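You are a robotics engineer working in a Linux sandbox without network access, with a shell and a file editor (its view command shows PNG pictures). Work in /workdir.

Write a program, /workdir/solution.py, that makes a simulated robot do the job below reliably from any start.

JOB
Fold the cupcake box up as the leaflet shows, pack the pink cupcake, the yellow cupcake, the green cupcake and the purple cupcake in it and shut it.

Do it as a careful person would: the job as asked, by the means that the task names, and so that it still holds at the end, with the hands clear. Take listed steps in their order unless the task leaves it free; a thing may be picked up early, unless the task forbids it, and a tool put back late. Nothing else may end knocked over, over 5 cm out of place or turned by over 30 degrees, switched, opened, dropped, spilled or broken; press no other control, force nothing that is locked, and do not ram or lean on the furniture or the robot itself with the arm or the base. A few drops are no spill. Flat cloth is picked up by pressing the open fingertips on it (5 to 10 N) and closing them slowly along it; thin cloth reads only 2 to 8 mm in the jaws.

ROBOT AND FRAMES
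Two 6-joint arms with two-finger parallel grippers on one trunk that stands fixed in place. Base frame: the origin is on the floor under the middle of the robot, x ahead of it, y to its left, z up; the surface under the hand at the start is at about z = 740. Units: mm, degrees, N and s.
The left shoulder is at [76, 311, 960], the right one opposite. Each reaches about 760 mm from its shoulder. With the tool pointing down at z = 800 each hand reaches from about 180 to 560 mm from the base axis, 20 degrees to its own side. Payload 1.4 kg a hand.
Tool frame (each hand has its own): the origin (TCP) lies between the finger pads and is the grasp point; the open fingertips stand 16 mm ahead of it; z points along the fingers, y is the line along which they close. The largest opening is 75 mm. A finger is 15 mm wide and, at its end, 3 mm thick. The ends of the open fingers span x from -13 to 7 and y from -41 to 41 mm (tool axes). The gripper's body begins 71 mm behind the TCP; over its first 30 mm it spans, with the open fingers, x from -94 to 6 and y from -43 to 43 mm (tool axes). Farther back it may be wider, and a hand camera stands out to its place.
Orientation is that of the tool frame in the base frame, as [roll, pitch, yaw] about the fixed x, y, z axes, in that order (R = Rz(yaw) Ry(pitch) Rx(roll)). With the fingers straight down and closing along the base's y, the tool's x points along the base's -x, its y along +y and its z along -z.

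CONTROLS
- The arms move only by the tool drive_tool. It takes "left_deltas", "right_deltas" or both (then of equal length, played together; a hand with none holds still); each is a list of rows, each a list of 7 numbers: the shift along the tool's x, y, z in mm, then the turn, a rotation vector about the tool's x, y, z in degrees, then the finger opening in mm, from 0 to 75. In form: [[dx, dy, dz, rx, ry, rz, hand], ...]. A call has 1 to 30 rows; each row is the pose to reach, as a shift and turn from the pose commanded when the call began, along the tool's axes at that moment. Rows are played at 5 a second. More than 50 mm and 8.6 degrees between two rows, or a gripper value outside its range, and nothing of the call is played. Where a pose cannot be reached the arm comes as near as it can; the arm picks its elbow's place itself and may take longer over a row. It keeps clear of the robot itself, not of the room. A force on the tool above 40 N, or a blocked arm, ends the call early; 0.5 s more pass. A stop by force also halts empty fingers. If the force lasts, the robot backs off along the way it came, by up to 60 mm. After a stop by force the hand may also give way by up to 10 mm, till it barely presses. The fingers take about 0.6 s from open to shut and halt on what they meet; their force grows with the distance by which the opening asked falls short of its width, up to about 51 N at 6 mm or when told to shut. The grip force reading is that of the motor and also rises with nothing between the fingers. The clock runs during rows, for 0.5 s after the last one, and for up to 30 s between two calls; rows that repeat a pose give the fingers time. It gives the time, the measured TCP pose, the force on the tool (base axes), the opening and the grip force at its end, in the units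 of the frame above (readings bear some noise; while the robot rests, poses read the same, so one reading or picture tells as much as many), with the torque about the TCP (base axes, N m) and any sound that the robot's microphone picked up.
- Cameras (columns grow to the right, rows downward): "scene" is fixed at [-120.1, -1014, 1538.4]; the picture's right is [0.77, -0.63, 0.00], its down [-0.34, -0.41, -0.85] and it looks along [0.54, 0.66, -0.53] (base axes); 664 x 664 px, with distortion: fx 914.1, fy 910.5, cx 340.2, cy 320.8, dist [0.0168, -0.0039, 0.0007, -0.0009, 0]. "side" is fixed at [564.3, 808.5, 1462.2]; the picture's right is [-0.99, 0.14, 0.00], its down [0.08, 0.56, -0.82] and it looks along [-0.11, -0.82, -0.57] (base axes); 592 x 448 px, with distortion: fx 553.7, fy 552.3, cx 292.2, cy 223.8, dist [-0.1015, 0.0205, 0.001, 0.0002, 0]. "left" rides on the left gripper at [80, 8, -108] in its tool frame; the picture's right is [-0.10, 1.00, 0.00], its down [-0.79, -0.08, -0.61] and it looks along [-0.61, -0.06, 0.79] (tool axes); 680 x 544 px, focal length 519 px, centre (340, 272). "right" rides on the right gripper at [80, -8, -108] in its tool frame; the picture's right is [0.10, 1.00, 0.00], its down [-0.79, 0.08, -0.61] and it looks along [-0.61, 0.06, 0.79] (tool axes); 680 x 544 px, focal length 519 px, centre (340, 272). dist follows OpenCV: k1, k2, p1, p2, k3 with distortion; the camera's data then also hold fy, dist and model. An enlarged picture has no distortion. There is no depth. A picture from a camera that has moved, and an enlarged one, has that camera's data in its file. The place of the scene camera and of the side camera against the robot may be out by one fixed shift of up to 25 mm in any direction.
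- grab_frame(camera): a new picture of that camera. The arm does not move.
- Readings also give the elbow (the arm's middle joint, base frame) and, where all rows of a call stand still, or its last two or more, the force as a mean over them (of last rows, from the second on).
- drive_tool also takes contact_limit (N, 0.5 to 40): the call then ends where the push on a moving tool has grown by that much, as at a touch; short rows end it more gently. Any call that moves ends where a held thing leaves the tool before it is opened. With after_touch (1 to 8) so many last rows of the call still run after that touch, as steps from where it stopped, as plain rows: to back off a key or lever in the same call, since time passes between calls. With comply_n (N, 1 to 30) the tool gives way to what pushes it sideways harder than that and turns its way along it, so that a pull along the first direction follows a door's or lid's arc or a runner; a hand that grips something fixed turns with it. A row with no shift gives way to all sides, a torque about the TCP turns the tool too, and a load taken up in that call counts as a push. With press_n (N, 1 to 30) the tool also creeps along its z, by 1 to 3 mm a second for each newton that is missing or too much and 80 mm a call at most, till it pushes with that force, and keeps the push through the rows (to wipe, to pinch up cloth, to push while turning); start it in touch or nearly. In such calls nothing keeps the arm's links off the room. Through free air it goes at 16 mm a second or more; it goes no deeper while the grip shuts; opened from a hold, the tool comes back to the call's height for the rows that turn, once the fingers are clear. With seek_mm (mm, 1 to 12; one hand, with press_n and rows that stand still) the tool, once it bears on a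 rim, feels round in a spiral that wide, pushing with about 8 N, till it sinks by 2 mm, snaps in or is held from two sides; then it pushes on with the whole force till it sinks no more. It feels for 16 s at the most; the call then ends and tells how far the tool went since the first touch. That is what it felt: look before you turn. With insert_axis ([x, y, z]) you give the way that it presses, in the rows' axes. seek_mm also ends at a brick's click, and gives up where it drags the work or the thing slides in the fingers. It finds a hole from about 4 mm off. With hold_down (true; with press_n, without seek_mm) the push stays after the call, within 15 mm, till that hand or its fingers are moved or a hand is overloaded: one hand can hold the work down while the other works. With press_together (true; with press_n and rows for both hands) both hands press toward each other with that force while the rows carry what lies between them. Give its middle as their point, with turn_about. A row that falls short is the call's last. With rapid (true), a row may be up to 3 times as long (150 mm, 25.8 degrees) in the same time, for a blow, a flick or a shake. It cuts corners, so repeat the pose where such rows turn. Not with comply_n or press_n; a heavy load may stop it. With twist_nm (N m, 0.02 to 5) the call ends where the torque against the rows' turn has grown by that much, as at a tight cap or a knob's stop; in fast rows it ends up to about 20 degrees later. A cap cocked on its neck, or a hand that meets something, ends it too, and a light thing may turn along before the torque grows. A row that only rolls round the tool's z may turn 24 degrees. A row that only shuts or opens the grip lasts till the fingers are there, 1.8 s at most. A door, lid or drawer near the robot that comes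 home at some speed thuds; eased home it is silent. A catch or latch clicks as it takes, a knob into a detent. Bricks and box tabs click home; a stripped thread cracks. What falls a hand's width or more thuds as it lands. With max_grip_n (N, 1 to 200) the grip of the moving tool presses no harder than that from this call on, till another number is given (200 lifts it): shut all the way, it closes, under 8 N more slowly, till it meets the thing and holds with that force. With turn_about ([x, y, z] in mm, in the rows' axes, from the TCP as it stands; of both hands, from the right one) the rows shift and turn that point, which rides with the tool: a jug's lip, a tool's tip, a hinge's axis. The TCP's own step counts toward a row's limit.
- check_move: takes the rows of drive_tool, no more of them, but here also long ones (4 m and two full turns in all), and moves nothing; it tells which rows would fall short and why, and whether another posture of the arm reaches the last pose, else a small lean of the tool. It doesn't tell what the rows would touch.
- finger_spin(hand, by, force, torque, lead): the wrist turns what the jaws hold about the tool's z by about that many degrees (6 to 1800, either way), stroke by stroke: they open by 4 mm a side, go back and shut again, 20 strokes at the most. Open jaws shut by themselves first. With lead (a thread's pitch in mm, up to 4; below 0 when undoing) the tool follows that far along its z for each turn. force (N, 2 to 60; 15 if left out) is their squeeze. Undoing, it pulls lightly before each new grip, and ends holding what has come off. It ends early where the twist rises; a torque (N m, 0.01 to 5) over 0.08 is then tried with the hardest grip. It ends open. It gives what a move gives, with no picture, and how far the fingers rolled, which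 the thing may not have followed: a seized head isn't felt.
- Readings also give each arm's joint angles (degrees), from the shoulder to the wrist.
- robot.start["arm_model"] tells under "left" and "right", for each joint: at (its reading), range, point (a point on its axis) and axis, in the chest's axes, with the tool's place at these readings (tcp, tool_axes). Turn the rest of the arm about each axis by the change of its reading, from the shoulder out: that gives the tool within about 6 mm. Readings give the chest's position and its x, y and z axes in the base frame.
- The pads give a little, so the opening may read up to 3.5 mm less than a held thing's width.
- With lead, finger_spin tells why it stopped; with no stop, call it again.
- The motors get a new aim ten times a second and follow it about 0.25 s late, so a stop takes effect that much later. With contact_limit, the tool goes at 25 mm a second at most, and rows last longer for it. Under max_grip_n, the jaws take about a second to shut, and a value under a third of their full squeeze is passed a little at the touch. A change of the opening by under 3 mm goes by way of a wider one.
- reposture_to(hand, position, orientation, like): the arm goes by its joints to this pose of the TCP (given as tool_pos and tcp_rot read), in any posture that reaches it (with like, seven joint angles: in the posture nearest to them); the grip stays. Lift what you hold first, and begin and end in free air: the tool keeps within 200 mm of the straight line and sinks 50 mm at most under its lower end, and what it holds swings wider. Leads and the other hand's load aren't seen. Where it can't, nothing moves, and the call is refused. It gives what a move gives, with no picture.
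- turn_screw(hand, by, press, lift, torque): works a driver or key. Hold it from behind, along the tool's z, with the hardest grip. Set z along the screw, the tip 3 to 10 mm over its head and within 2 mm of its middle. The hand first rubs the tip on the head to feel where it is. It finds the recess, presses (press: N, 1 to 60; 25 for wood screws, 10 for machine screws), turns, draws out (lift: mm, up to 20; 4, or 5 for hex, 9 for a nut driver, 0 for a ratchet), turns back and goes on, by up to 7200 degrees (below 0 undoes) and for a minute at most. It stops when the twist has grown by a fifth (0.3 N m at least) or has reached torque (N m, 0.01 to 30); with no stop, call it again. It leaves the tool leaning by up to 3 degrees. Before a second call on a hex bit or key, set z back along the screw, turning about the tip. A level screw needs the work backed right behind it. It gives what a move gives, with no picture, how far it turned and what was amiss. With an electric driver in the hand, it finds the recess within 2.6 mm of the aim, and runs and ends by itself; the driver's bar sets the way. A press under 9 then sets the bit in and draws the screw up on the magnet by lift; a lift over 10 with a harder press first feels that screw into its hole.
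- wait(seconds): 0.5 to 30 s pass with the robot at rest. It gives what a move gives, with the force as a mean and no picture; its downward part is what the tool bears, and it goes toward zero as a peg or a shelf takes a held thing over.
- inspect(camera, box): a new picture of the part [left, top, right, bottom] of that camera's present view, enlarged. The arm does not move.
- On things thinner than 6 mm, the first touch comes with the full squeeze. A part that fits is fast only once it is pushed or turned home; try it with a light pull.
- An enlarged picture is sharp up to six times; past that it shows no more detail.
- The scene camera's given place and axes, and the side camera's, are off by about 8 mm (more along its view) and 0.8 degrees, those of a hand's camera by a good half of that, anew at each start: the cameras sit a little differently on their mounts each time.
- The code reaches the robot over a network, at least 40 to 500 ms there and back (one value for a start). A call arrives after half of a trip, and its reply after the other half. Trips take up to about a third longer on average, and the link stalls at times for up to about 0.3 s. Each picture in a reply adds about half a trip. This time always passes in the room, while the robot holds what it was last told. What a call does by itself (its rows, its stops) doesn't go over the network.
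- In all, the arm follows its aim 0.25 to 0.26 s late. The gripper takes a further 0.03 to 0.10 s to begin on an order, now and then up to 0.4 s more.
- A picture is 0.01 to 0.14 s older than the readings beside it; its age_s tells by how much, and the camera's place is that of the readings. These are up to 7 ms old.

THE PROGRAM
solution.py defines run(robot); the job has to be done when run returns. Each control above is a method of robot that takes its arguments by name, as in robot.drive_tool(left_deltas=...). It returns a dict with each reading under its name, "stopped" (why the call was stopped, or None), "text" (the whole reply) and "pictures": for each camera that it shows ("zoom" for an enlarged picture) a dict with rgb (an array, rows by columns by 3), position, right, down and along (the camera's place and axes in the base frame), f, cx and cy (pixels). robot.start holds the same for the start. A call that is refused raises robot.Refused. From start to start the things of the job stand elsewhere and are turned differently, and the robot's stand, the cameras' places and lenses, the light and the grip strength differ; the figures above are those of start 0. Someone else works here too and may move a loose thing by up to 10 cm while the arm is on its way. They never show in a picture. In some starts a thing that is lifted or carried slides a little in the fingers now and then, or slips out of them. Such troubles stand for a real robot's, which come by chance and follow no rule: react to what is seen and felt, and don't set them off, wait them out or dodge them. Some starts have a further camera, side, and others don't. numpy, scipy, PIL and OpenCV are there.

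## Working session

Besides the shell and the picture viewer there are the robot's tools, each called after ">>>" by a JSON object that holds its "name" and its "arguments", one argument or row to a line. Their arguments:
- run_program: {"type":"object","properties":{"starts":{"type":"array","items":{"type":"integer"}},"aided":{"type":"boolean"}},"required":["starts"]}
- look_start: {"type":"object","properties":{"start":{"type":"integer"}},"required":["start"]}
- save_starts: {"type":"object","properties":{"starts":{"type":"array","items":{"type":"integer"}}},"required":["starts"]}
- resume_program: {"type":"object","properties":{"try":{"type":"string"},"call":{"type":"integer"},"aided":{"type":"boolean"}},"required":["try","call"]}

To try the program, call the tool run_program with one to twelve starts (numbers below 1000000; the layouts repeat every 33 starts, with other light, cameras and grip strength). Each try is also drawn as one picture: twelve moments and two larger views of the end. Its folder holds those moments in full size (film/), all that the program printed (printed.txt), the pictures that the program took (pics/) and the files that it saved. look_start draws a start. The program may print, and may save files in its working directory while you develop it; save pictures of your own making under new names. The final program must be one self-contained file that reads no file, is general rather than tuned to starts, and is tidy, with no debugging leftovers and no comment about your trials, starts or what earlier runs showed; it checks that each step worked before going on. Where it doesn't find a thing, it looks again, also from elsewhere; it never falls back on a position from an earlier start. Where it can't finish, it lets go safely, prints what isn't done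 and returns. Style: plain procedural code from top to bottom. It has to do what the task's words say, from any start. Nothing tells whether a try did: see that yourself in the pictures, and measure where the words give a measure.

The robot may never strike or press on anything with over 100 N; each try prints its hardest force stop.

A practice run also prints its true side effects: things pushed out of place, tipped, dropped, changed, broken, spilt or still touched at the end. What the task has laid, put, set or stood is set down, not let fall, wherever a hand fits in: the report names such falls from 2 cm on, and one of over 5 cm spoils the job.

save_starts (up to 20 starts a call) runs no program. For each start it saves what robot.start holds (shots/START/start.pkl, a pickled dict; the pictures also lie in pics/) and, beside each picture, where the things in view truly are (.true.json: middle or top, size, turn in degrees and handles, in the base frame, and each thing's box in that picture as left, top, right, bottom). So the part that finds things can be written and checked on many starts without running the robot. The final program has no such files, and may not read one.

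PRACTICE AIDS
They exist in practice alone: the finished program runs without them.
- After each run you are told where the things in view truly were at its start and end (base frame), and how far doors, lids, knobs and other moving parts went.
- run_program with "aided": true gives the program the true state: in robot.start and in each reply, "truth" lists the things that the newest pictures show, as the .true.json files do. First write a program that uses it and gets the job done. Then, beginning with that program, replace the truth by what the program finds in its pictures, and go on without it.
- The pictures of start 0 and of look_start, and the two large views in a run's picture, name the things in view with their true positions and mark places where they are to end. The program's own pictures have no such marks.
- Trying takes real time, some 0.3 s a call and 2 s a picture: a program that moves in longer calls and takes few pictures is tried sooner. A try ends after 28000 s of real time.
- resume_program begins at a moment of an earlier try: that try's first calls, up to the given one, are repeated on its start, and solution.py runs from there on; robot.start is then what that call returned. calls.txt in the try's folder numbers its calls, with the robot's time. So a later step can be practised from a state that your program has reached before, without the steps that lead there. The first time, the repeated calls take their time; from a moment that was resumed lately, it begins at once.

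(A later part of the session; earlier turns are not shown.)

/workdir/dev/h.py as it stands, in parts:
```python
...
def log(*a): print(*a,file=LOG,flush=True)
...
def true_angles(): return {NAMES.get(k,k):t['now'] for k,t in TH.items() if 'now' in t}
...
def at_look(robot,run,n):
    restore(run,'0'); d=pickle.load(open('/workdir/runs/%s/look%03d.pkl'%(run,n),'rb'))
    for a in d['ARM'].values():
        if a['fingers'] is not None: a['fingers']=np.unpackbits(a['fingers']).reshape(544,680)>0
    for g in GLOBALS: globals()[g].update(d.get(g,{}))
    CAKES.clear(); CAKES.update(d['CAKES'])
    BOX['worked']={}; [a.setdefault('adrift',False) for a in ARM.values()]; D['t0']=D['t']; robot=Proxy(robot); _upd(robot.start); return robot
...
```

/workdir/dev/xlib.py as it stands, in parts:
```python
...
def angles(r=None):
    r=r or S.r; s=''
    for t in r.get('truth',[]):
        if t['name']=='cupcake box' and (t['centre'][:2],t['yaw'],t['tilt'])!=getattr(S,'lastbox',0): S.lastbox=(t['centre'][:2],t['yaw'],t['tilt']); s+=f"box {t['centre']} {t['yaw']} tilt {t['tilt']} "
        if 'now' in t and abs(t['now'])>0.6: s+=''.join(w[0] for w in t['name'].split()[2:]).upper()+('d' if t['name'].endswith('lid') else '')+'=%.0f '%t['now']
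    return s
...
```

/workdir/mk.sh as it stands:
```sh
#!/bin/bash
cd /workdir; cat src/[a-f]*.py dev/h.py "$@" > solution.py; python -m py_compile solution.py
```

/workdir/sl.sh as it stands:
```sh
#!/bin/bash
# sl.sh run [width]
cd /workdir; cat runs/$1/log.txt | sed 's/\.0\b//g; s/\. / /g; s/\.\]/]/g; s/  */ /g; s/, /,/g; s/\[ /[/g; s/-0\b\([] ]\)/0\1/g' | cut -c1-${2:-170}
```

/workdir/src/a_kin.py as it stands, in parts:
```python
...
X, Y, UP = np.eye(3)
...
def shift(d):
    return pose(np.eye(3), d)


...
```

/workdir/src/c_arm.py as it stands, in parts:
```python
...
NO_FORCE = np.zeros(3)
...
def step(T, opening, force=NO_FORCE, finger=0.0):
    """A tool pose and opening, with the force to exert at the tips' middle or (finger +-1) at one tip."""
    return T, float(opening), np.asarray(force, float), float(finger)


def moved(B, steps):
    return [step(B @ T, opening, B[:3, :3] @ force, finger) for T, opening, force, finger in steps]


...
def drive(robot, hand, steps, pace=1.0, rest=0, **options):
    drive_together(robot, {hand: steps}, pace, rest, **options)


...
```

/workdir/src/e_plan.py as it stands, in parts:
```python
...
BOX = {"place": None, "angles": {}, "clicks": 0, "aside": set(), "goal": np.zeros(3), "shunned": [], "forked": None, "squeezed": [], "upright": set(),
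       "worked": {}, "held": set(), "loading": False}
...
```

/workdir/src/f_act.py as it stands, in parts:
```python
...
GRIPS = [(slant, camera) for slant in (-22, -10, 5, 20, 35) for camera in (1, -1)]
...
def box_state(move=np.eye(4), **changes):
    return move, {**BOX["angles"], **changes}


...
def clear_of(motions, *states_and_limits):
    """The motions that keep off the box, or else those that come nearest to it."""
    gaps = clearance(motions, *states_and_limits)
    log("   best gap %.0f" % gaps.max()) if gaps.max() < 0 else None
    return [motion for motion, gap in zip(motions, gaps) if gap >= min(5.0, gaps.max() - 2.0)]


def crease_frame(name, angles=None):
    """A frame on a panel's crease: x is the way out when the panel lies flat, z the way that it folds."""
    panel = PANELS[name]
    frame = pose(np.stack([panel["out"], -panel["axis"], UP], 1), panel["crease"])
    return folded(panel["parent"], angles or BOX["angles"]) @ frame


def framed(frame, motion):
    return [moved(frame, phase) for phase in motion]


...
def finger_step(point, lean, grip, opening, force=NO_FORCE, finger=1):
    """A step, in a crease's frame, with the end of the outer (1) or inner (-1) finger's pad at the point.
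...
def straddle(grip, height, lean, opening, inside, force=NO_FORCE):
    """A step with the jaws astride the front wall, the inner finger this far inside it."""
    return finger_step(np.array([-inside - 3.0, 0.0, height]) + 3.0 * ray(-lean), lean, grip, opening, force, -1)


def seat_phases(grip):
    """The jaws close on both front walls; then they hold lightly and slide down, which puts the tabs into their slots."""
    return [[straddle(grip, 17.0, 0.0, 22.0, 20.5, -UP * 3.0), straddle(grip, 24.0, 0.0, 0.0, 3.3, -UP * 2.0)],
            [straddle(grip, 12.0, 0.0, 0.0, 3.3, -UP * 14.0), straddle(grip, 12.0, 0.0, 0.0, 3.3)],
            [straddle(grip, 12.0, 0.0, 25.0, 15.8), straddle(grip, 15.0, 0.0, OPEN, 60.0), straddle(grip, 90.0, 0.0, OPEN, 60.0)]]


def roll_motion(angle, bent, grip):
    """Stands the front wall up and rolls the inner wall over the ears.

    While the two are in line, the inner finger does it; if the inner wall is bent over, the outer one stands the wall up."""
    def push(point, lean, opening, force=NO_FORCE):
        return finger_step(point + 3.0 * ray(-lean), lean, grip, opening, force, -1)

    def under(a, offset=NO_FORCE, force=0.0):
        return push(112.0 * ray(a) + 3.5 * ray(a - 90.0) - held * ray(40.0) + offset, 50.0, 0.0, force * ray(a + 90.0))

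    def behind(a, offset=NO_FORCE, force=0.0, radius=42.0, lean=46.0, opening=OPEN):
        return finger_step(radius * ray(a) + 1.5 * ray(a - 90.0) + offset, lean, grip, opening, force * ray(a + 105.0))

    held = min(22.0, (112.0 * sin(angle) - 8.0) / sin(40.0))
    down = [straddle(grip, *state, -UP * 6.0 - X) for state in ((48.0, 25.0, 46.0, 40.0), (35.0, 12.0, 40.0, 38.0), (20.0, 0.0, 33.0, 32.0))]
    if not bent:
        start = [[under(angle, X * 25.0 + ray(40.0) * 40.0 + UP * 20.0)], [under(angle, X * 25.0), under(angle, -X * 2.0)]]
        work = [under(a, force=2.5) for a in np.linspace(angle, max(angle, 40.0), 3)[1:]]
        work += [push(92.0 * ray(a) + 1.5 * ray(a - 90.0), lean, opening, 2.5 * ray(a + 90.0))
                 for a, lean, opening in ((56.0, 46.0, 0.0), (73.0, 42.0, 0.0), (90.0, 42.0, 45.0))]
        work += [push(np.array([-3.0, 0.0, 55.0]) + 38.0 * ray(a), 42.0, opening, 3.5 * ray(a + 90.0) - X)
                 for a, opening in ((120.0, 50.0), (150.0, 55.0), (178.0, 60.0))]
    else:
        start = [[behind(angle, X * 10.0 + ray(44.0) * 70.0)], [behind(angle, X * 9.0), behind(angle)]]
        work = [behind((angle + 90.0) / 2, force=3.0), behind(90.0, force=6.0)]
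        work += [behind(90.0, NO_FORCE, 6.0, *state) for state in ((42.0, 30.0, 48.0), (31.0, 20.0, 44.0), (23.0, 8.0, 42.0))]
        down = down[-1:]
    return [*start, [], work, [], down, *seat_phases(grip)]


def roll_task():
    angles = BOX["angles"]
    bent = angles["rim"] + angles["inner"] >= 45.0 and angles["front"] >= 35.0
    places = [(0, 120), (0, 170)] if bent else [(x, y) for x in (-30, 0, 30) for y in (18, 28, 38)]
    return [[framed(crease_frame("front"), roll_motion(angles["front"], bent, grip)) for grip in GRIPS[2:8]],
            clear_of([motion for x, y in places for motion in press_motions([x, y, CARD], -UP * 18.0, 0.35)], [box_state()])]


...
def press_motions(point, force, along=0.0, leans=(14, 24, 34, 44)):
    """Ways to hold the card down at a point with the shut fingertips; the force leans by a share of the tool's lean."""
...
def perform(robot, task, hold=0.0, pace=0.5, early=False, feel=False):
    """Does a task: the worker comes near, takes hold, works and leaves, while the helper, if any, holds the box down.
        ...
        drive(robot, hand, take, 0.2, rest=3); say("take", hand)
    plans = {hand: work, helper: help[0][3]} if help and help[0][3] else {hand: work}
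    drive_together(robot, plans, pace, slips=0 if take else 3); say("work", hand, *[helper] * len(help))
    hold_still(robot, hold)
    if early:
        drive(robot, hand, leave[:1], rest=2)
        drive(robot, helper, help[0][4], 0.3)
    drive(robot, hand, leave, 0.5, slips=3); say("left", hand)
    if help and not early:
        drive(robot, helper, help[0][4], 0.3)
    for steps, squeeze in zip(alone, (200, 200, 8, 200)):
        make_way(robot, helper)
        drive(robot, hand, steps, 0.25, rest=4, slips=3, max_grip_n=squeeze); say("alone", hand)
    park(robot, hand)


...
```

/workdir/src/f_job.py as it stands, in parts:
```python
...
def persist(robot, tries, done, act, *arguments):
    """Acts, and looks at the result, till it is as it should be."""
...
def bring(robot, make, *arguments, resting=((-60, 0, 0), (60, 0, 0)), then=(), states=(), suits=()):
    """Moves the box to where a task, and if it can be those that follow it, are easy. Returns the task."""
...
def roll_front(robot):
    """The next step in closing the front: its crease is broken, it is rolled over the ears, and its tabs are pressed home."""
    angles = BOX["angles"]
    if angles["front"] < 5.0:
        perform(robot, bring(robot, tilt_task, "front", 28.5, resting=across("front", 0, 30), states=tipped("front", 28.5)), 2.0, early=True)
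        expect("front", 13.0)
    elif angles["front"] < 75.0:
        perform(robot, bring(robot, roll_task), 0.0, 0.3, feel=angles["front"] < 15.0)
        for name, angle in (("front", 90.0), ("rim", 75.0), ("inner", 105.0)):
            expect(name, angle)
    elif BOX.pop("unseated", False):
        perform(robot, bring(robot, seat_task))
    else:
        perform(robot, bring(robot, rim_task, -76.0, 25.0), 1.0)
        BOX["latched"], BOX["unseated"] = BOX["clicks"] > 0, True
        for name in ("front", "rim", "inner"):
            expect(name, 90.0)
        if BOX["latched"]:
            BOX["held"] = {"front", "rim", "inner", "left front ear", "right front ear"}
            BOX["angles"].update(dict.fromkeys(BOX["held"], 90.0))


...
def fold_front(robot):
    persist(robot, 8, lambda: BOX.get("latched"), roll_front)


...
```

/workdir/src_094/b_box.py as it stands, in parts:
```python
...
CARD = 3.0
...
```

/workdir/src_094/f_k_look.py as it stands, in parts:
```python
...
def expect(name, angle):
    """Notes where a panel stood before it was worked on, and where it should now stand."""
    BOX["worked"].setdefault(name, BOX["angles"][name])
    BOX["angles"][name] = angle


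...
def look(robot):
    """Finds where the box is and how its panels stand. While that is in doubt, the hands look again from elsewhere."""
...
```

>>> {"name": "resume_program", "arguments": {
  "try": "094_start12",
  "call": 491,
  "aided": true
}}

```text
start 12: the program ran to its end; ended at 1292 s after 17 calls; force stops 0; side effects: none; picture: runs/104_start12/film.png
truly, at the start (base frame, mm): cupcake box middle [460.0, -31.0, 741.0], turned -169.0 degrees; pink cupcake middle [489.0, 248.0, 761.0], turned -169.0 degrees; cupcake box inside top [460.0, -33.0, 743.0], turned -169.0 degrees; yellow cupcake middle [649.0, 124.0, 761.0], turned 170.0 degrees; green cupcake middle [346.0, 222.0, 761.0], turned 104.0 degrees; purple cupcake middle [311.0, 138.0, 761.0], turned -167.0 degrees; cupcake box right side middle [359.0, -50.0, 741.0], turned to -0.0 degrees (shut 90.0, open 0.0); cupcake box right front ear middle [339.0, 55.0, 741.0], turned to -0.0 degrees (shut 90.0, open 0.0); cupcake box right back ear middle [379.0, -156.0, 741.0], turned to 0.0 degrees (shut 90.0, open 0.0); cupcake box front wall middle [440.0, 75.0, 741.0], turned to -0.0 degrees (shut 90.0, open 0.0); cupcake box wall top middle [434.0, 105.0, 741.0], turned to -0.0 degrees (shut 90.0, open 0.0); cupcake box inner wall middle [428.0, 134.0, 741.0], turned to -0.0 degrees (shut 90.0, open 0.0); cupcake box back wall middle [480.0, -137.0, 741.0], turned to -0.0 degrees (shut 90.0, open 0.0); cupcake box right lid wing middle [409.0, -259.0, 741.0], turned to 0.0 degrees (shut 90.0, open 0.0); cupcake box left side middle [561.0, -12.0, 741.0], turned to -0.0 degrees (shut 90.0, open 0.0); cupcake box left front ear middle [541.0, 94.0, 741.0], turned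 to -0.0 degrees (shut 90.0, open 0.0)
truly, at the end (base frame, mm): cupcake box middle [360.0, -116.0, 741.0], turned -178.0 degrees; pink cupcake middle [525.0, 351.0, 761.0], turned -79.0 degrees; cupcake box inside top [360.0, -118.0, 743.0], turned -178.0 degrees; yellow cupcake middle [568.0, 268.0, 761.0], turned -140.0 degrees; green cupcake middle [351.0, 363.0, 761.0], turned 105.0 degrees; purple cupcake middle [432.0, 364.0, 761.0], turned -167.0 degrees; cupcake box right back ear middle [315.0, -198.0, 768.0], turned to 85.7 degrees (shut 90.0, open 0.0); cupcake box right lid wing middle [274.0, -333.0, 743.0], turned to 0.9 degrees (shut 90.0, open 0.0); cupcake box lid middle [366.0, -327.0, 742.0], turned to -1.0 degrees (shut 90.0, open 0.0); cupcake box left back ear middle [410.0, -195.0, 768.0], turned to 86.7 degrees (shut 90.0, open 0.0); cupcake box back wall middle [363.0, -224.0, 742.0], turned to 1.0 degrees (shut 90.0, open 0.0); cupcake box right side middle [284.0, -118.0, 768.0], turned to 90.0 degrees (shut 90.0, open 0.0); cupcake box lid flap middle [369.0, -426.0, 743.0], turned to 0.4 degrees (shut 90.0, open 0.0); cupcake box left lid wing middle [459.0, -328.0, 743.0], turned to 0.9 degrees (shut 90.0, open 0.0); cupcake box left side middle [437.0, -114.0, 768.0], turned to 90.0 degrees (shut 90.0, open 0.0); cupcake box wall top middle [358.0, -38.0, 795.0], turned to 80.2 degrees (shut 90.0, open 0.0)
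truly, parts that move: cupcake box right side turns from 90 (shut) to 0 (open) degrees: -0 at the start, -0 to 90.2 on the way, 90 at the end; cupcake box right front ear turns from 90 (shut) to 0 (open) degrees: -0 at the start, -0 to 90 on the way, 89.6 at the end; cupcake box right back ear turns from 90 (shut) to 0 (open) degrees: 0 at the start, 0 to 86.5 on the way, 85.7 at the end; cupcake box front wall turns from 90 (shut) to 0 (open) degrees: -0 at the start, -0 to 90 on the way, 89.5 at the end; cupcake box wall top turns from 90 (shut) to 0 (open) degrees: -0 at the start, -0 to 97.1 on the way, 80.2 at the end; cupcake box inner wall turns from 90 (shut) to 0 (open) degrees: -0 at the start, -0 to 108.1 on the way, 98.9 at the end; cupcake box back wall turns from 90 (shut) to 0 (open) degrees: -0 at the start, -0 to 1.3 on the way, 1 at the end; cupcake box right lid wing turns from 90 (shut) to 0 (open) degrees: 0 at the start, 0 to 0.9 on the way, 0.9 at the end
```

```bash
cd /workdir; ./sl.sh 104_start12 200
```

```text
 way left [2,151] margin 13
hold t1246 r [3 20 5] e [2 2 -3] F [-1 -4 -17] w0 
 felt -3.3
near t1259 l [3 -173 10] e [0 -1 1] F [0 1 0] w0 box(361,-115,741,-178 t0) 
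work t1264 l [1 -60 40] e [-1 3 6] F [1 -1 -2] w61 r [3 21 5] e [2 1 -3] F [1 -4 -16] w0 F=89 T=75 I=12 
left t1264 l [1 -60 40] e [-1 3 6] F [1 -1 -2] w61 
alone t1278 l [4 -67 14] e [3 -2 -8] F [-3 2 -2] w33 box(360,-115,741,-178 t0) T=97 I=54 
alone t1280 l [2 -79 17] e [4 -2 -9] F [1 -1 0] w8 box(358,-116,743,-178 t1) T=72 I=108 
 ODD ['heard: click,click']
alone t1283 l [2 -78 15] e [2 -1 1] F [0 1 0] w9 box(360,-116,742,-178 t1) T=80 I=100 
alone t1287 l [2 -59 87] e [1 -1 -5] F [0 0 1] w74 box(360,-116,741,-178 t0) 
```

```bash
cd /workdir && python - <<'EOF'
s=open('src/f_job.py').read()
def rep(a,b):
    global s
    assert a in s,a
    s=s.replace(a,b)
rep('''    elif angles["front"] < 75.0:
''','''    elif angles["front"] < 75.0:
        BOX["clicks"] = 0
''')
rep('persist(robot, 8, lambda: BOX.get("latched")','persist(robot, 14, lambda: BOX.get("latched")')
open('src/f_job.py','w').write(s)
EOF
cat > dev/e25.py <<'EOF'
def run(robot):
    robot=at_look(robot,'094_start12',35)
    task=roll_task()
    for m in task[0]: m[3]=m[3][:4]+moved(shift(-Y*14),m[3][4:]); m[5]=[step(shift(-Y*14)@T,54,f,g) for T,o,f,g in m[5]]
    perform(robot,task,0.0,0.3,feel=True)
    for name, angle in (("front", 90.0), ("rim", 75.0), ("inner", 105.0)): expect(name, angle)
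    look(robot)
    try: persist(robot,4,lambda: BOX.get("latched"),roll_front)
    except Trouble as e: log(e)
EOF
./mk.sh dev/e25.py
```

```text
(no output)
```

>>> {"name": "resume_program", "arguments": {
  "try": "094_start12",
  "call": 491,
  "aided": true
}}

```text
start 12: the program ran to its end; ended at 1609 s after 143 calls; force stops 0; side effects: none; picture: runs/105_start12/film.png
truly, at the start (base frame, mm): cupcake box middle [460.0, -31.0, 741.0], turned -169.0 degrees; pink cupcake middle [489.0, 248.0, 761.0], turned -169.0 degrees; cupcake box inside top [460.0, -33.0, 743.0], turned -169.0 degrees; yellow cupcake middle [649.0, 124.0, 761.0], turned 170.0 degrees; green cupcake middle [346.0, 222.0, 761.0], turned 104.0 degrees; purple cupcake middle [311.0, 138.0, 761.0], turned -167.0 degrees; cupcake box right side middle [359.0, -50.0, 741.0], turned to -0.0 degrees (shut 90.0, open 0.0); cupcake box right front ear middle [339.0, 55.0, 741.0], turned to -0.0 degrees (shut 90.0, open 0.0); cupcake box right back ear middle [379.0, -156.0, 741.0], turned to 0.0 degrees (shut 90.0, open 0.0); cupcake box front wall middle [440.0, 75.0, 741.0], turned to -0.0 degrees (shut 90.0, open 0.0); cupcake box wall top middle [434.0, 105.0, 741.0], turned to -0.0 degrees (shut 90.0, open 0.0); cupcake box inner wall middle [428.0, 134.0, 741.0], turned to -0.0 degrees (shut 90.0, open 0.0); cupcake box back wall middle [480.0, -137.0, 741.0], turned to -0.0 degrees (shut 90.0, open 0.0); cupcake box right lid wing middle [409.0, -259.0, 741.0], turned to 0.0 degrees (shut 90.0, open 0.0); cupcake box left side middle [561.0, -12.0, 741.0], turned to -0.0 degrees (shut 90.0, open 0.0); cupcake box left front ear middle [541.0, 94.0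, 741.0], turned to -0.0 degrees (shut 90.0, open 0.0)
truly, at the end (base frame, mm): cupcake box middle [382.0, -146.0, 741.0], turned 148.0 degrees; pink cupcake middle [525.0, 351.0, 761.0], turned -79.0 degrees; cupcake box inside top [381.0, -147.0, 743.0], turned 148.0 degrees; yellow cupcake middle [568.0, 268.0, 761.0], turned -140.0 degrees; green cupcake middle [351.0, 363.0, 761.0], turned 105.0 degrees; purple cupcake middle [432.0, 364.0, 761.0], turned -167.0 degrees; cupcake box right back ear middle [299.0, -189.0, 768.0], turned to 85.1 degrees (shut 90.0, open 0.0); cupcake box lid middle [271.0, -325.0, 743.0], turned to -0.8 degrees (shut 90.0, open 0.0); cupcake box right lid wing middle [191.0, -280.0, 743.0], turned to 0.8 degrees (shut 90.0, open 0.0); cupcake box left back ear middle [381.0, -239.0, 768.0], turned to 86.7 degrees (shut 90.0, open 0.0); cupcake box lid flap middle [219.0, -409.0, 743.0], turned to 0.4 degrees (shut 90.0, open 0.0); cupcake box back wall middle [325.0, -238.0, 742.0], turned to 1.0 degrees (shut 90.0, open 0.0); cupcake box left lid wing middle [348.0, -377.0, 743.0], turned to 0.8 degrees (shut 90.0, open 0.0); cupcake box right side middle [317.0, -105.0, 768.0], turned to 89.4 degrees (shut 90.0, open 0.0); cupcake box left side middle [448.0, -186.0, 768.0], turned to 89.5 degrees (shut 90.0, open 0.0); cupcake box inner wall middle [431.0, -68.0, 802.0], turned to 69.1 degrees (shut 90.0, open 0.0)
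truly, parts that move: cupcake box right side turns from 90 (shut) to 0 (open) degrees: -0 at the start, -0 to 92 on the way, 89.4 at the end; cupcake box right front ear turns from 90 (shut) to 0 (open) degrees: -0 at the start, -0 to 90.9 on the way, 88.6 at the end; cupcake box right back ear turns from 90 (shut) to 0 (open) degrees: 0 at the start, 0 to 86.5 on the way, 85.1 at the end; cupcake box front wall turns from 90 (shut) to 0 (open) degrees: -0 at the start, -0 to 90.5 on the way, 52 at the end; cupcake box wall top turns from 90 (shut) to 0 (open) degrees: -0 at the start, -0 to 89.5 on the way, 31.4 at the end; cupcake box inner wall turns from 90 (shut) to 0 (open) degrees: -0 at the start, -0 to 126.7 on the way, 69.1 at the end; cupcake box back wall turns from 90 (shut) to 0 (open) degrees: -0 at the start, -0 to 6.1 on the way, 1 at the end; cupcake box right lid wing turns from 90 (shut) to 0 (open) degrees: 0 at the start, 0 to 0.9 on the way, 0.8 at the end
Trying again: an arm was held up: stopped in row 6 (left hand): the held thing left the tool; the commanded pose is now the measured one
Trying again: an arm was held up: stopped in row 1 (left hand): the held thing left the tool; the commanded pose is now the measured one
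```

```bash
cd /workdir; ./sl.sh 105_start12 150 | grep -v "^near\|^take\|^left\|way"
```

```text
hold t1246 r [2 20 5] e [2 1 -2] F [1 -4 -18] w0 box(360,-116,741,-178 t0) 
 felt -3.5
work t1264 l [-2 -70 43] e [-3 7 10] F [2 -1 -3] w60 r [2 21 5] e [2 1 -2] F [0 -3 -17] w0 F=89 T=66 I=12 
alone t1277 l [2 -57 15] e [0 1 -7] F [0 1 -3] w54 box(360,-95,741,-178 t0) F=86 T=90 I=26 
alone t1279 l [1 -66 16] e [1 -5 -10] F [1 -1 0] w42 box(359,-100,742,-178 t1) F=84 T=1 I=127 
alone t1282 l [0 -64 11] e [0 -3 -3] F [2 -2 0] w42 box(359,-100,744,-178 t2) T=29 I=105 B=2 
alone t1286 l [5 -76 87] e [1 -2 -5] F [0 0 0] w75 box(364,-131,741,-178 t0) F=50 T=24 I=69 lfe=89 
== roll_task () t1291
 place [363 -139 -180] -> [] 0.7s
hold t1312 r [1 124 1] e [1 3 -3] F [-2 -2 -15] w0 box(364,-131,742,-178 t0) B=0 
work t1326 l [2 -56 40] e [1 5 10] F [0 7 -4] w42 r [1 124 1] e [1 2 -3] F [-1 -2 -15] w0 box(364,-131,741,-178 t0) F=90 T=41 I=80 lfe=91 
 ODD ['stopped in row 6 (left hand): the held thing left the tool; the commanded pose is now the measured one']
TROUBLE an arm was held up: stopped in row 6 (left hand): the held thing left the tool; the commanded pose is now the measured one
state t1327 l [-1 -71 46] e [0 0 0] F [1 -1 0] w42 r [2 89 7] e [0 0 0] F [0 1 -1] w0 box(366,-164,741,-179 t0) F=77 I=82 lfe=89 
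anchor t1340 l [153 -384 359] e [1 1 1] F [1 1 0] w75 box(366,-172,741,-179 t0) F=52 T=31 I=69 ls=88 
anchor t1348 r [122 133 326] e [0 0 -2] F [1 0 1] w75 
 fit q0.87 ['right front ear','left front ear'] moved 41
 fit q0.88 ['right front ear'] moved 0
== roll_task () t1371
 place [364 -180 -181] -> [[360,-80,165]] 1.0s
work t1395 l [73 -35 36] e [-3 2 1] F [1 -1 -1] w2 box(359,-77,742,166 t0) 
 carried 1 [359 -84 -195] for [360 -80 -195]
hold t1417 r [1 173 3] e [1 2 -1] F [-1 1 -15] w0 box(359,-77,742,166 t0) 
work t1431 l [4 -59 36] e [2 5 8] F [2 4 -3] w41 r [1 173 3] e [1 5 -1] F [-1 1 -15] w0 box(358,-80,741,166 t0) F=90 T=42 I=84 
 ODD ['stopped in row 1 (left hand): the held thing left the tool; the commanded pose is now the measured one']
TROUBLE an arm was held up: stopped in row 1 (left hand): the held thing left the tool; the commanded pose is now the measured one
state t1432 l [5 -64 35] e [0 0 0] F [-2 3 0] w42 r [0 172 5] e [0 0 0] F [0 0 -4] w0 box(358,-80,742,166 t0) F=83 I=87 
anchor t1443 l [216 -253 351] e [0 1 -1] F [0 0 1] w74 box(358,-81,741,167 t0) F=52 T=31 I=69 
anchor t1451 r [-31 201 282] e [0 0 -2] F [-1 0 0] w74 
 fit q0.83 ['right front ear','left front ear'] moved 4
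== roll_task () t1461
 place [358 -89 -195] -> [[400,-120,150]] 0.7s
work t1479 l [75 -35 38] e [-2 1 3] F [-3 1 -1] w2 box(400,-114,742,151 t0) 
 carried 1 [399 -123 -210] for [400 -120 -210]
hold t1502 r [2 124 2] e [2 3 -3] F [-2 -1 -14] w0 box(400,-114,742,151 t0) 
work t1517 l [3 -57 34] e [2 4 4] F [-4 6 -2] w46 r [1 125 2] e [2 4 -3] F [-1 -1 -17] w0 box(400,-114,741,151 t0) F=90 T=40 I=84 
alone t1530 l [5 -69 6] e [15 5 -17] F [-1 0 -2] w33 box(386,-117,741,151 t0) F=87 T=49 I=102 
alone t1532 l [6 -81 11] e [11 -1 -16] F [0 1 1] w8 box(393,-113,745,151 t0) F=90 T=59 I=120 
alone t1536 l [6 -79 9] e [9 -1 -7] F [0 1 0] w9 box(395,-113,743,151 t1) 
alone t1540 l [3 -76 87] e [1 0 -6] F [0 -1 0] w75 box(391,-129,741,150 t0) F=52 T=31 I=69 
== roll_task () t1545
 place [389 -139 -212] -> [] 0.5s
hold t1563 r [1 124 1] e [1 3 -2] F [-2 0 -16] w0 box(390,-130,742,150 t0) 
work t1579 l [2 -59 36] e [2 3 6] F [-1 6 -3] w42 r [1 124 1] e [1 3 -2] F [-2 -1 -18] w0 box(390,-130,741,150 t0) F=90 T=42 I=84 
alone t1593 l [4 -69 7] e [15 5 -17] F [-1 0 0] w34 box(376,-131,742,149 t0) F=87 T=44 I=105 
alone t1595 l [4 -80 11] e [12 -1 -17] F [0 1 1] w8 box(381,-127,745,149 t0) F=90 T=58 I=121 
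alone t1600 l [5 -79 10] e [6 -1 -6] F [1 0 0] w8 box(388,-130,744,149 t2) 
alone t1604 l [4 -76 87] e [1 -1 -7] F [0 0 1] w75 box(382,-146,741,148 t0) F=52 T=31 I=69 
it did not work in 4 tries
```

```bash
cd /workdir && python - <<'EOF'
s=open('src/f_act.py').read()
def rep(a,b):
    global s
    assert a in s,a
    s=s.replace(a,b)
rep('''        down = down[-1:]
    return [*start, [], work, [], down, *seat_phases(grip)]
''','''        work += [straddle(grip, 32.0, 0.0, 25.0, 23.5, -UP * 3.0 - X * 2.0), straddle(grip, 32.0, 0.0, 0.0, 3.3, -UP * 2.0)]
        return [*start, [], work, work[-1:], [], [], *seat_phases(grip)[1:]]
    return [*start, [], work, [], down, *seat_phases(grip)]
''')
rep('''    if help and not early:
        drive(robot, helper, help[0][4], 0.3)
''','''    if help and not early:
        drive(robot, helper, help[0][4], 0.3, slips=3)
''')
open('src/f_act.py','w').write(s)
EOF
cat > dev/e25.py <<'EOF'
def unroll_motion(grip):
    def push(x, z, lean, force=NO_FORCE):
        return finger_step(X * x + UP * z, lean, grip, 0.0, force)
    return [[push(-45.0, 130.0, -30.0)], [push(-45.0, 75.0, -30.0), push(-30.0, 60.0, -40.0)], [],
            [push(0.0, 62.0, -40.0, X * 2.0), push(25.0, 52.0, -30.0, X * 3.0), push(50.0, 38.0, -20.0, X * 3.0 - UP), push(78.0, 28.0, -5.0, X * 2.0 - UP * 3.0),
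             push(92.0, 6.0, 0.0, -UP * 6.0)],
            [push(92.0, 30.0, 0.0), push(60.0, 60.0, -10.0), push(40.0, 120.0, -10.0)]]
def unroll_task():
    return [[framed(crease_frame("front"), unroll_motion(grip)) for grip in GRIPS[2:8]],
            clear_of([motion for x, y in [(0, 120), (0, 170), (0, 50), (-30, 50), (30, 50)] for motion in press_motions([x, y, CARD], -UP * 14.0, 0.35)], [box_state()])]
def run(robot):
    robot=at_look(robot,'094_start12',35)
    task=roll_task()
    for m in task[0]: m[3]=m[3][:4]+moved(shift(-Y*14),m[3][4:]); m[5]=[step(shift(-Y*14)@T,54,f,g) for T,o,f,g in m[5]]
    perform(robot,task,0.0,0.3,feel=True)
    for name, angle in (("front", 90.0), ("rim", 75.0), ("inner", 105.0)): expect(name, angle)
    look(robot)
    try: persist(robot,1,lambda: BOX.get("latched"),roll_front)
    except Trouble as e: log(e)
    if true_angles()['front']>75: return
    try:
        perform(robot,bring(robot,unroll_task),3.0,0.3)
        for name, angle in (("front", 22.0), ("rim", 22.0), ("inner", 25.0)): expect(name, angle)
        look(robot)
        persist(robot,1,lambda: BOX.get("latched"),roll_front)
    except Trouble as e: log(e)
EOF
./mk.sh dev/e25.py; cat src/f_k_look.py
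```

```text
# ---------------------------------------------------------------- watching the box

EDGE_PANEL = np.concatenate([np.full(len(points), i) for i, (points, _) in enumerate(EDGES.values())])
EDGE_POINT, EDGE_OUT = (np.vstack(part) for part in zip(*EDGES.values()))
CARRIES = np.array([[not np.allclose(folded(name, {crease: 90.0}), np.eye(4)) for name in PANELS] for crease in CREASES])
LOWS, HIGHS = (np.array(part)[:, :2] for part in zip(*BOUNDS.values()))
SWING = {"ear": (-45, 125), "side": (-4, 110), "front": (-12, 93), "back": (-12, 93), "lid": (-12, 98)}


def expect(name, angle):
    """Notes where a panel stood before it was worked on, and where it should now stand."""
    BOX["worked"].setdefault(name, BOX["angles"][name])
    BOX["angles"][name] = angle


def doubt_all():
    BOX["worked"] = {**BOX["angles"], **BOX["worked"]}


def panel_frames(B, angles):
    """The poses of all panels, for the base at B and an array of the creases' angles."""
    frames = {"base": np.broadcast_to(B, angles.shape[:-1] + (4, 4))}
    for name, angle in zip(CREASES, np.moveaxis(angles, -1, 0)):
        panel = PANELS[name]
        R = Rotation.from_rotvec(np.multiply.outer(angle, panel["axis"]), degrees=True).as_matrix()
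        frames[name] = frames[panel["parent"]] @ pose(R, panel["crease"] - R @ panel["crease"])
    return np.stack(list(frames.values()), -3)


def edge_view(view, middle):
    """A view at about a pixel a millimetre, with the distance to its nearest edge in each of eight directions."""
    scale = min(1.0, 1.25 * np.linalg.norm(view["C"][:3, 3] - middle) / view["K"][0, 0])
    shrink = np.array([[scale, 0, 0], [0, scale, 0], [0, 0, 1.0]])
    size = [int(length * scale) for length in view["value"].shape[::-1]]

    def small(image):
        return cv2.warpAffine(cv2.GaussianBlur(image.astype(np.float32), (0, 0), 0.4 / scale), shrink[:2], size)

    warm, red = np.moveaxis(view["colour"], -1, 0)
    brown = np.clip((warm - 0.05) / 0.42, 0.0, 1.0) * np.clip(2.0 - (0.4 * warm - red) / 0.042, 0.0, 1.0)
    shade, brown, seen = map(small, (np.log(view["value"] + 12.0), brown, view["seen"]))
    layers = cv2.GaussianBlur(np.dstack([shade, brown * 0.3, shade * 0]), (0, 0), 0.7)
    dx, dy = ((cv2.Sobel(layers, -1, *order) * 1000).astype(np.int16) for order in ((1, 0), (0, 1)))
    edges = cv2.Canny(dx, dy, 60, 110, L2gradient=True) > 0
    twice = cv2.GaussianBlur(np.dstack([(dx * 1.0 * dx - dy * 1.0 * dy).sum(-1), (2.0 * dx * dy).sum(-1)]), (0, 0), 1.5)
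    direction = np.arctan2(twice[..., 1], twice[..., 0]) * 4.0 / np.pi
    distances = [cv2.distanceTransform((~edges | (np.abs((direction - i + 4.0) % 8.0 - 4.0) > 0.9)).astype(np.uint8), cv2.DIST_L2, 3) for i in range(8)]
    return {"camera": view["camera"], "K": shrink @ view["K"], "C": view["C"], "first C": view["C"], "shade": shade, "brown": brown,
            "seen": seen > 0.99, "card": np.clip(4.0 * brown - 2.0, -1.0, 1.0) * (seen > 0.99), "distances": np.array(distances)}


def nearest(image, pixels, layer=...):
    """An image's values at these pixels; zero outside it."""
    height, width = image.shape[-2:]
    columns, rows = np.moveaxis((pixels + 0.5).astype(int), -1, 0)
    return image[layer, rows.clip(0, height - 1), columns.clip(0, width - 1)] * ((rows > 0) & (rows < height) & (columns > 0) & (columns < width))


def contours(view, frames, picked):
    """The picked points of the panels' edges as a camera sees them, and the way across each edge in the picture.

    Also tells which of them show as an edge, and which of those have no more of the box behind them."""
    eye, own = view["C"][:3, 3], frames[..., EDGE_PANEL[picked], :3, :]
    points, out = (np.einsum("...ij,...j", own[..., :3], local[picked]) for local in (EDGE_POINT, EDGE_OUT))
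    points, up = points + own[..., 3], own[..., 2]
    across = np.cross(np.cross(up, out), points - eye)
    length = np.linalg.norm(across, axis=-1, keepdims=True)
    across *= np.where((across * out).sum(-1, keepdims=True) < 0, -1, 1) / length
    points += up * np.tanh(8.0 * (across * up).sum(-1, keepdims=True)) * CARD / 2
    rays = points + 2.5 * across - eye
    distance = np.linalg.norm(rays, axis=-1)
    start = np.einsum("...ij,...i", frames[..., :3, :3], eye - frames[..., :3, 3])[..., None, :]
    local = rays[..., None, :, :] @ frames[..., :3, :3]
    share = (CARD / 2 - start[..., 2]) / (local[..., 2] + 1e-9)
    hits = start[..., :2] + local[..., :2] * share[..., None]
    hit = ((hits > LOWS[:, None] - 1.0) & (hits < HIGHS[:, None] + 1.0)).all(-1) & (np.arange(len(PANELS))[:, None] != EDGE_PANEL[picked])
    behind = (np.where(hit, share, np.inf).min(-2) - 1.0) * distance
    shown = (behind > 7.0) & (length[..., 0] > 0.4 * distance) & nearest(view["seen"], project(view, points))
    return points, across, shown, np.isinf(behind)


def in_picture(view, points, across):
    pixels = project(view, points)
    normal = project(view, points + across) - pixels
    return pixels, normal, np.round(np.arctan2(normal[..., 1], normal[..., 0]) * 8.0 / np.pi).astype(int) % 8


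def taken_pixels(view, frames, picked):
    """For each direction, the pixels near the picked points that show as edges."""
    points, across, shown, _ = contours(view, frames, picked)
    pixels, _, directions = in_picture(view, points[shown], across[shown])
    taken = np.zeros(view["distances"].shape, bool)
    for (column, row), direction in zip(pixels.astype(int), directions):
        taken[(direction + np.arange(-1, 2)) % 8, max(row - 4, 0):row + 6, max(column - 4, 0):column + 6] = True
    return taken


def edge_support(view, frames, picked, taken=None):
    """For each picked point, how well the picture bears out an edge of card there: 0.6 at best, 0 if it is hidden.

    Edges at taken pixels belong to other panels and bear out nothing."""
    points, across, shown, free = contours(view, frames, picked)
    pixels, normal, direction = in_picture(view, points, across)
    near = np.exp(-0.5 * (nearest(view["distances"], pixels, direction) / 2.0) ** 2)
    if taken is not None:
        near = np.where(nearest(taken, pixels, direction), np.minimum(near, 0.4), near)
    inside, outside = (nearest(view["card"], pixels + normal * way) for way in (-3.5, 3.5))
    return shown * (near - 0.4 + np.minimum(inside, 0.0) + np.minimum(np.where(free, -0.4 * outside, 0.6 * outside), 0.0)), shown


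def outline_fit(view, blur, inner, outer):
    """How well pixels just inside and outside the box's outline part card from what lies behind it."""
    card = cv2.GaussianBlur(view["card"], (0, 0), blur)
    return ((nearest(card, inner) - nearest(card, outer)) * nearest(view["seen"], inner) * nearest(view["seen"], outer)).sum(-1)


def outline_points(view, B, angles, margin):
    """Points just inside and just outside the box's outline in a view, in the box's frame."""
    points, across, shown, free = contours(view, panel_frames(B, angles), slice(None, None, 3))
    return [apply(inverse(B), (points + across * way)[free]) for way in (-margin, margin)]


def locate_box(views, place, angles):
    """The place, near this one if it can be, where the box's panels fall on card and its outline on the card's."""
    def pixels(view, points):
        spots = laid(points, places)
        return project(view, np.dstack([spots, np.broadcast_to(points[:, 2] + TABLE_Z, spots.shape[:2])]))

    own = panel_frames(np.eye(4), angles)[EDGE_PANEL]
    points = (np.einsum("nij,nj->ni", own[:, :3, :3], EDGE_POINT - 8.0 * EDGE_OUT) + own[:, :3, 3])[::29]
    places = np.indices((27, 55, 36)).reshape(3, -1).T * [20.0, 20.0, 10.0] + [190.0, -600.0, place[2] - 180.0]
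    places = places[map_value("table", places) > -40.0]
    score = sum(nearest(cv2.GaussianBlur(view["card"], (0, 0), 8.0), pixels(view, points)).mean(-1) for view in views)
    first = places[(score - 0.25 * np.tanh(way_length(places, place) / 200.0)).argmax()]
    found = []
    for best in (first, place)[:1 + (way_length(first, place) > 30.0)]:
        for size in (7.0, 3.0):
            places = best + (np.indices((11, 11, 7)).reshape(3, -1).T - [5, 5, 3]) * [size, size, 0.4 * size]
            outlines = [outline_points(view, place_pose(best), angles, size) for view in views]
            score = sum(outline_fit(view, 0.7 * size, *(pixels(view, points) for points in outline)) for view, outline in zip(views, outlines))
            best = places[score.argmax()]
        found.append((score.max(), best))
    return max(found, key=lambda entry: entry[0])[1]


def steady_view(view, B, angles):
    """Turns a view's camera till the box's outline lies on the card's."""
    shifts = (np.indices((21, 21)).reshape(2, -1).T - 10.0) * 2.0
    pixels = (project(view, apply(B, points)) + shifts[:, None] for points in outline_points(view, B, angles, 4.0))
    right, down = np.degrees(shifts[(outline_fit(view, 2.5, *pixels) - 0.4 * np.linalg.norm(shifts, axis=1)).argmax()] / view["K"][0, 0])
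    view["C"] = view["C"] @ pose(rot([down, -right, 0.0]), NO_FORCE)


def scan_creases(views, B, angles, expected, slack):
    """Swings each loose panel, with what it carries, through its range, and keeps the angle that the pictures bear out best.

    Also tells, for each crease, by how much that angle beats any that is well apart from it."""
    angles, leads = angles.copy(), np.full(len(angles), 99.0)
    for i in np.flatnonzero((slack > 1.0) & (np.array(CREASES) != "inner")):
        moving, name = CARRIES[i][EDGE_PANEL], CREASES[i]
        every = 1 + moving.sum() // 60
        values = np.r_[angles[i], np.arange(*SWING.get(name.split()[-1], (-6, 112)), 1.2 if name in ("back", "lid") else 2.5)]
        trials = np.where(np.isin(CREASES, [name, "inner"] if name == "rim" else name), values[:, None], angles)
        trials[0] = angles
        frames = panel_frames(B, trials)
        score = every * sum(edge_support(view, frames, np.flatnonzero(moving)[::every], taken_pixels(view, frames[0], ~moving))[0].sum(-1)
                            for view in views)
        score -= 50.0 / slack[i] * np.tanh(np.abs(values - expected[i]) / 20.0)
        score[0] += 2.0
        angles = trials[score.argmax()]
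        leads[i] = score.max() - score[np.abs(values - angles[i]) > 9.0].max()
    return angles, leads


def edge_offsets(view, frames, reach):
    """The points at which the box's edges show, the way across, their panels, and how far off the picture has each edge."""
    points, across, shown, free = contours(view, frames, slice(None))
    points, across, free, panels = points[shown], across[shown], free[shown], EDGE_PANEL[shown]
    span = np.arange(-reach - 1.5, reach + 1.6, 0.5)
    along = np.cross(frames[panels, :3, 2], np.einsum("nij,nj->ni", frames[panels, :3, :3], EDGE_OUT[shown]))
    lines = project(view, points[:, None, None] + across[:, None, None] * span[:, None] + along[:, None, None] * np.array([-1.8, 0, 1.8])[:, None, None])
    brown, shade = (sample(view[layer], lines).mean(1) for layer in ("brown", "shade"))
    rise = np.where(free[:, None], (brown[:, :-4] - brown[:, 4:]) * 0.25, np.abs(shade[:, :-4] - shade[:, 4:]))
    peaks = (rise[:, 1:-1] >= np.maximum(rise[:, :-2], rise[:, 2:])) & (rise[:, 1:-1] > 0.04)
    merit = peaks * np.sqrt(rise[:, 1:-1].clip(0.0)) * np.exp(-(span[3:-3] / reach) ** 2)
    peak = merit.argmax(1)
    before, top, after = (rise[np.arange(len(peak)), peak + i] for i in range(3))
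    offsets = span[3:-3][peak] + 0.25 * (before - after) / np.minimum(before - 2.0 * top + after, -1e-6)
    good = peaks.any(1) & nearest(view["seen"], lines[:, 1]).all(1)
    return points[good], across[good], panels[good], offsets[good], free[good]


def settle(views, B, angles, expected, slack, reaches):
    """Fits the base's pose, the creases' angles and a small error of each camera to the edges in the pictures."""
    count = 6 + len(angles)
    spread = np.concatenate([[50.0, 50.0, 1.0, 0.6, 0.6, 20.0], slack,
                             *(np.repeat([0.5, 0.06] if view["camera"] in FIXED else [4.0, 0.9], 3) for view in views)])
    for reach in reaches:
        frames = panel_frames(B, angles)
        off = [[0.0, 0.0, B[2, 3] - TABLE_Z], np.degrees(np.cross(UP, B[:3, 2])), np.clip(angles - expected, -4.0, 4.0)]
        off += [np.r_[(view["C"] - view["first C"])[:3, 3], rot_vector(view["C"][:3, :3] @ view["first C"][:3, :3].T)] for view in views]
        rows, offsets, trust = [], [], []
        for k, view in enumerate(views):
            points, across, panels, offset, free = edge_offsets(view, frames, reach)
            row = np.zeros((len(points), len(spread)))
            row[:, :6] = np.column_stack([across, np.radians(np.cross(points - B[:3, 3], across))])
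            row[:, count + 6 * k:count + 6 * k + 6] = -np.column_stack([across, np.radians(np.cross(points - view["C"][:3, 3], across))])
            for i, (name, frame) in enumerate(zip(CREASES, frames[1:])):
                lever = np.cross(points - apply(frame, PANELS[name]["crease"]), across)
                row[:, 6 + i] = np.radians(lever @ frame[:3, :3] @ PANELS[name]["axis"]) * CARRIES[i][panels]
            rows.append(row), offsets.append(offset), trust.append(np.where(free, 0.3, 0.1))
        rows, offsets, trust, x = np.vstack(rows), np.concatenate(offsets), np.concatenate(trust), np.zeros(len(spread))
        for _ in range(4):
            weighted = rows.T * trust / (1.0 + ((offsets - rows @ x) / (0.25 * reach)) ** 2)
            normal = weighted @ rows + np.diag(spread ** -2.0)
            x = np.linalg.solve(normal, weighted @ offsets - np.concatenate(off) / spread ** 2)
        B, angles = shift(x[:3]) @ turn(B[:3, 3], x[3:6]) @ B, angles + x[6:count]
        for view, change in zip(views, x[count:].reshape(-1, 6)):
            view["C"] = shift(change[:3]) @ turn(view["C"][:3, 3], change[3:]) @ view["C"]
    return B, angles, np.sqrt(np.diag(np.linalg.inv(normal)))[:count]


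def fit_box(views, guess):
    """The share of the box's edges that these views bear out, its place and angles, and the panels still in doubt."""
    expected = np.array([guess[name] for name in CREASES])
    slack = np.array([0.1 if name in BOX["held"] else 8.0 if name in BOX["worked"] else 2.5 for name in CREASES])
    views = [edge_view(view, place_pose(BOX["place"])[:3, 3]) for view in views]
    B, angles = place_pose(locate_box(views, BOX["place"], expected)), expected; D["coarse"] = B
    for view in views:
        if view["camera"] not in FIXED:
            steady_view(view, B, angles)
    B, angles, _ = settle(views, B, angles, expected, slack, (9.0, 7.0, 5.0))
    for reaches in ((5.0, 4.0, 3.0), (4.0, 3.0, 2.5, 2.5)):
        angles, leads = scan_creases(views, B, angles, expected, slack)
        B, angles, doubts = settle(views, B, angles, expected, slack, reaches)
    support, shown = np.sum([edge_support(view, panel_frames(B, angles), slice(None)) for view in views], axis=0); D["fit"] = (views, B, angles, doubts, support, shown, leads)
    place = np.array([*B[:2, 3], BOX["place"][2] + wrap(bearing(B[:3, 0]) - BOX["place"][2])])
    hidden = {"rim", "inner"} | (set(CREASES) if angles[CREASES.index("lid")] > 75.0 else BOX["held"])
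    unsure = [name for name, lead, doubt in zip(CREASES, leads, doubts[6:]) if name in BOX["worked"].keys() - hidden and (lead < 15.0 or doubt > 1.6)]
    return support.sum() / (shown.sum() + 30.0) + 0.4, place, dict(zip(CREASES, angles.tolist())), unsure


def best_fit(views):
    """Fits the box as it should now be and, if that is not borne out, as it was before the work, and as half done."""
    fits, before = [], {**BOX["angles"], **BOX["worked"]}
    for share in (1.0, 0.0, 0.5):
        fits.append(fit_box(views, {name: before[name] + share * (angle - before[name]) for name, angle in BOX["angles"].items()}))
        if fits[-1][0] > 0.77 or before == BOX["angles"]:
            break
    return max(fits, key=lambda fit: fit[0])


def surroundings(margin):
    points = apply(place_pose(BOX["place"]), box_points(BOX["angles"]))
    return np.vstack([points + way * margin for way in (X, Y, UP / 2, -X, -Y)])


def box_views(robot, target, shunned, margin):
    """Views of the box from all cameras, the hands' from places other than the shunned ones."""
    for hand in SIDE:
        try:
            park(robot, hand, target, shunned)
        except Trouble as trouble:
            print("While looking,", trouble)
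    views = [grab(robot, camera) if camera in ARM else enlarge(robot, camera, surroundings(margin)) for camera in CAMERAS]
    return [view for view in views if view is not None]


def look(robot):
    """Finds where the box is and how its panels stand. While that is in doubt, the hands look again from elsewhere."""
    views, target, shunned, margin = [], None, [], 50.0
    for _ in range(6):
        views += box_views(robot, target, shunned, margin)
        quality, place, angles, unsure = best_fit(views); log("   fit q%.2f" % quality, unsure, "moved %.0f" % way_length(place, BOX["place"])) if unsure or quality < 0.75 or way_length(place, BOX["place"]) > 60.0 else None
        strayed = way_length(place, BOX["place"]) > 60.0
        if quality > 0.5:
            BOX["place"] = place
        if quality < 0.66:
            shunned = [view["C"][:3, 3] for view in views if view["camera"] in ARM] if margin > 50.0 else []
            views, margin = [], 250.0
            doubt_all()
        elif strayed or margin > 50.0:
            views, margin, BOX["angles"] = [], 50.0, angles
        elif unsure and len(views) < 3 * len(CAMERAS):
            shunned = [view["C"][:3, 3] for view in views if view["camera"] in ARM]
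            target = apply(place_pose(place), box_points(angles, unsure).mean(0))
        else:
            BOX["angles"], BOX["worked"] = angles, {}
            return
    raise Trouble("the box is not to be seen")
```

>>> {"name": "resume_program", "arguments": {
  "try": "094_start12",
  "call": 491,
  "aided": true
}}

```text
start 12: the program ran to its end; ended at 1507 s after 103 calls; force stops 0; side effects: none; picture: runs/106_start12/film.png
truly, at the start (base frame, mm): cupcake box middle [460.0, -31.0, 741.0], turned -169.0 degrees; pink cupcake middle [489.0, 248.0, 761.0], turned -169.0 degrees; cupcake box inside top [460.0, -33.0, 743.0], turned -169.0 degrees; yellow cupcake middle [649.0, 124.0, 761.0], turned 170.0 degrees; green cupcake middle [346.0, 222.0, 761.0], turned 104.0 degrees; purple cupcake middle [311.0, 138.0, 761.0], turned -167.0 degrees; cupcake box right side middle [359.0, -50.0, 741.0], turned to -0.0 degrees (shut 90.0, open 0.0); cupcake box right front ear middle [339.0, 55.0, 741.0], turned to -0.0 degrees (shut 90.0, open 0.0); cupcake box right back ear middle [379.0, -156.0, 741.0], turned to 0.0 degrees (shut 90.0, open 0.0); cupcake box front wall middle [440.0, 75.0, 741.0], turned to -0.0 degrees (shut 90.0, open 0.0); cupcake box wall top middle [434.0, 105.0, 741.0], turned to -0.0 degrees (shut 90.0, open 0.0); cupcake box inner wall middle [428.0, 134.0, 741.0], turned to -0.0 degrees (shut 90.0, open 0.0); cupcake box back wall middle [480.0, -137.0, 741.0], turned to -0.0 degrees (shut 90.0, open 0.0); cupcake box right lid wing middle [409.0, -259.0, 741.0], turned to 0.0 degrees (shut 90.0, open 0.0); cupcake box left side middle [561.0, -12.0, 741.0], turned to -0.0 degrees (shut 90.0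, open 0.0); cupcake box left front ear middle [541.0, 94.0, 741.0], turned to -0.0 degrees (shut 90.0, open 0.0)
truly, at the end (base frame, mm): cupcake box middle [421.0, 39.0, 741.0], turned -179.0 degrees; pink cupcake middle [525.0, 351.0, 761.0], turned -79.0 degrees; cupcake box inside top [421.0, 37.0, 743.0], turned -179.0 degrees; yellow cupcake middle [568.0, 268.0, 761.0], turned -140.0 degrees; green cupcake middle [351.0, 364.0, 761.0], turned 105.0 degrees; purple cupcake middle [432.0, 366.0, 761.0], turned -167.0 degrees; cupcake box right lid wing middle [332.0, -178.0, 742.0], turned to 0.8 degrees (shut 90.0, open 0.0); cupcake box inner wall middle [419.0, 169.0, 782.0], turned to 68.7 degrees (shut 90.0, open 0.0); cupcake box lid flap middle [426.0, -271.0, 742.0], turned to 0.4 degrees (shut 90.0, open 0.0); cupcake box right front ear middle [371.0, 116.0, 770.0], turned to 89.9 degrees (shut 90.0, open 0.0); cupcake box lid middle [425.0, -173.0, 742.0], turned to -1.2 degrees (shut 90.0, open 0.0); cupcake box wall top middle [418.0, 175.0, 755.0], turned to 26.8 degrees (shut 90.0, open 0.0); cupcake box right back ear middle [373.0, -43.0, 770.0], turned to 85.6 degrees (shut 90.0, open 0.0); cupcake box front wall middle [419.0, 146.0, 747.0], turned to 12.7 degrees (shut 90.0, open 0.0)
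truly, parts that move: cupcake box right side turns from 90 (shut) to 0 (open) degrees: -0 at the start, -0 to 92 on the way, 86.7 at the end; cupcake box right front ear turns from 90 (shut) to 0 (open) degrees: -0 at the start, -0 to 92.1 on the way, 89.9 at the end; cupcake box right back ear turns from 90 (shut) to 0 (open) degrees: 0 at the start, 0 to 86.5 on the way, 85.6 at the end; cupcake box front wall turns from 90 (shut) to 0 (open) degrees: -0 at the start, -0.1 to 90.5 on the way, 12.7 at the end; cupcake box wall top turns from 90 (shut) to 0 (open) degrees: -0 at the start, -0.6 to 91.7 on the way, 26.8 at the end; cupcake box inner wall turns from 90 (shut) to 0 (open) degrees: -0 at the start, -0 to 126.2 on the way, 68.7 at the end; cupcake box back wall turns from 90 (shut) to 0 (open) degrees: -0 at the start, -0.1 to 1.9 on the way, 0.9 at the end; cupcake box right lid wing turns from 90 (shut) to 0 (open) degrees: 0 at the start, 0 to 0.9 on the way, 0.8 at the end
```

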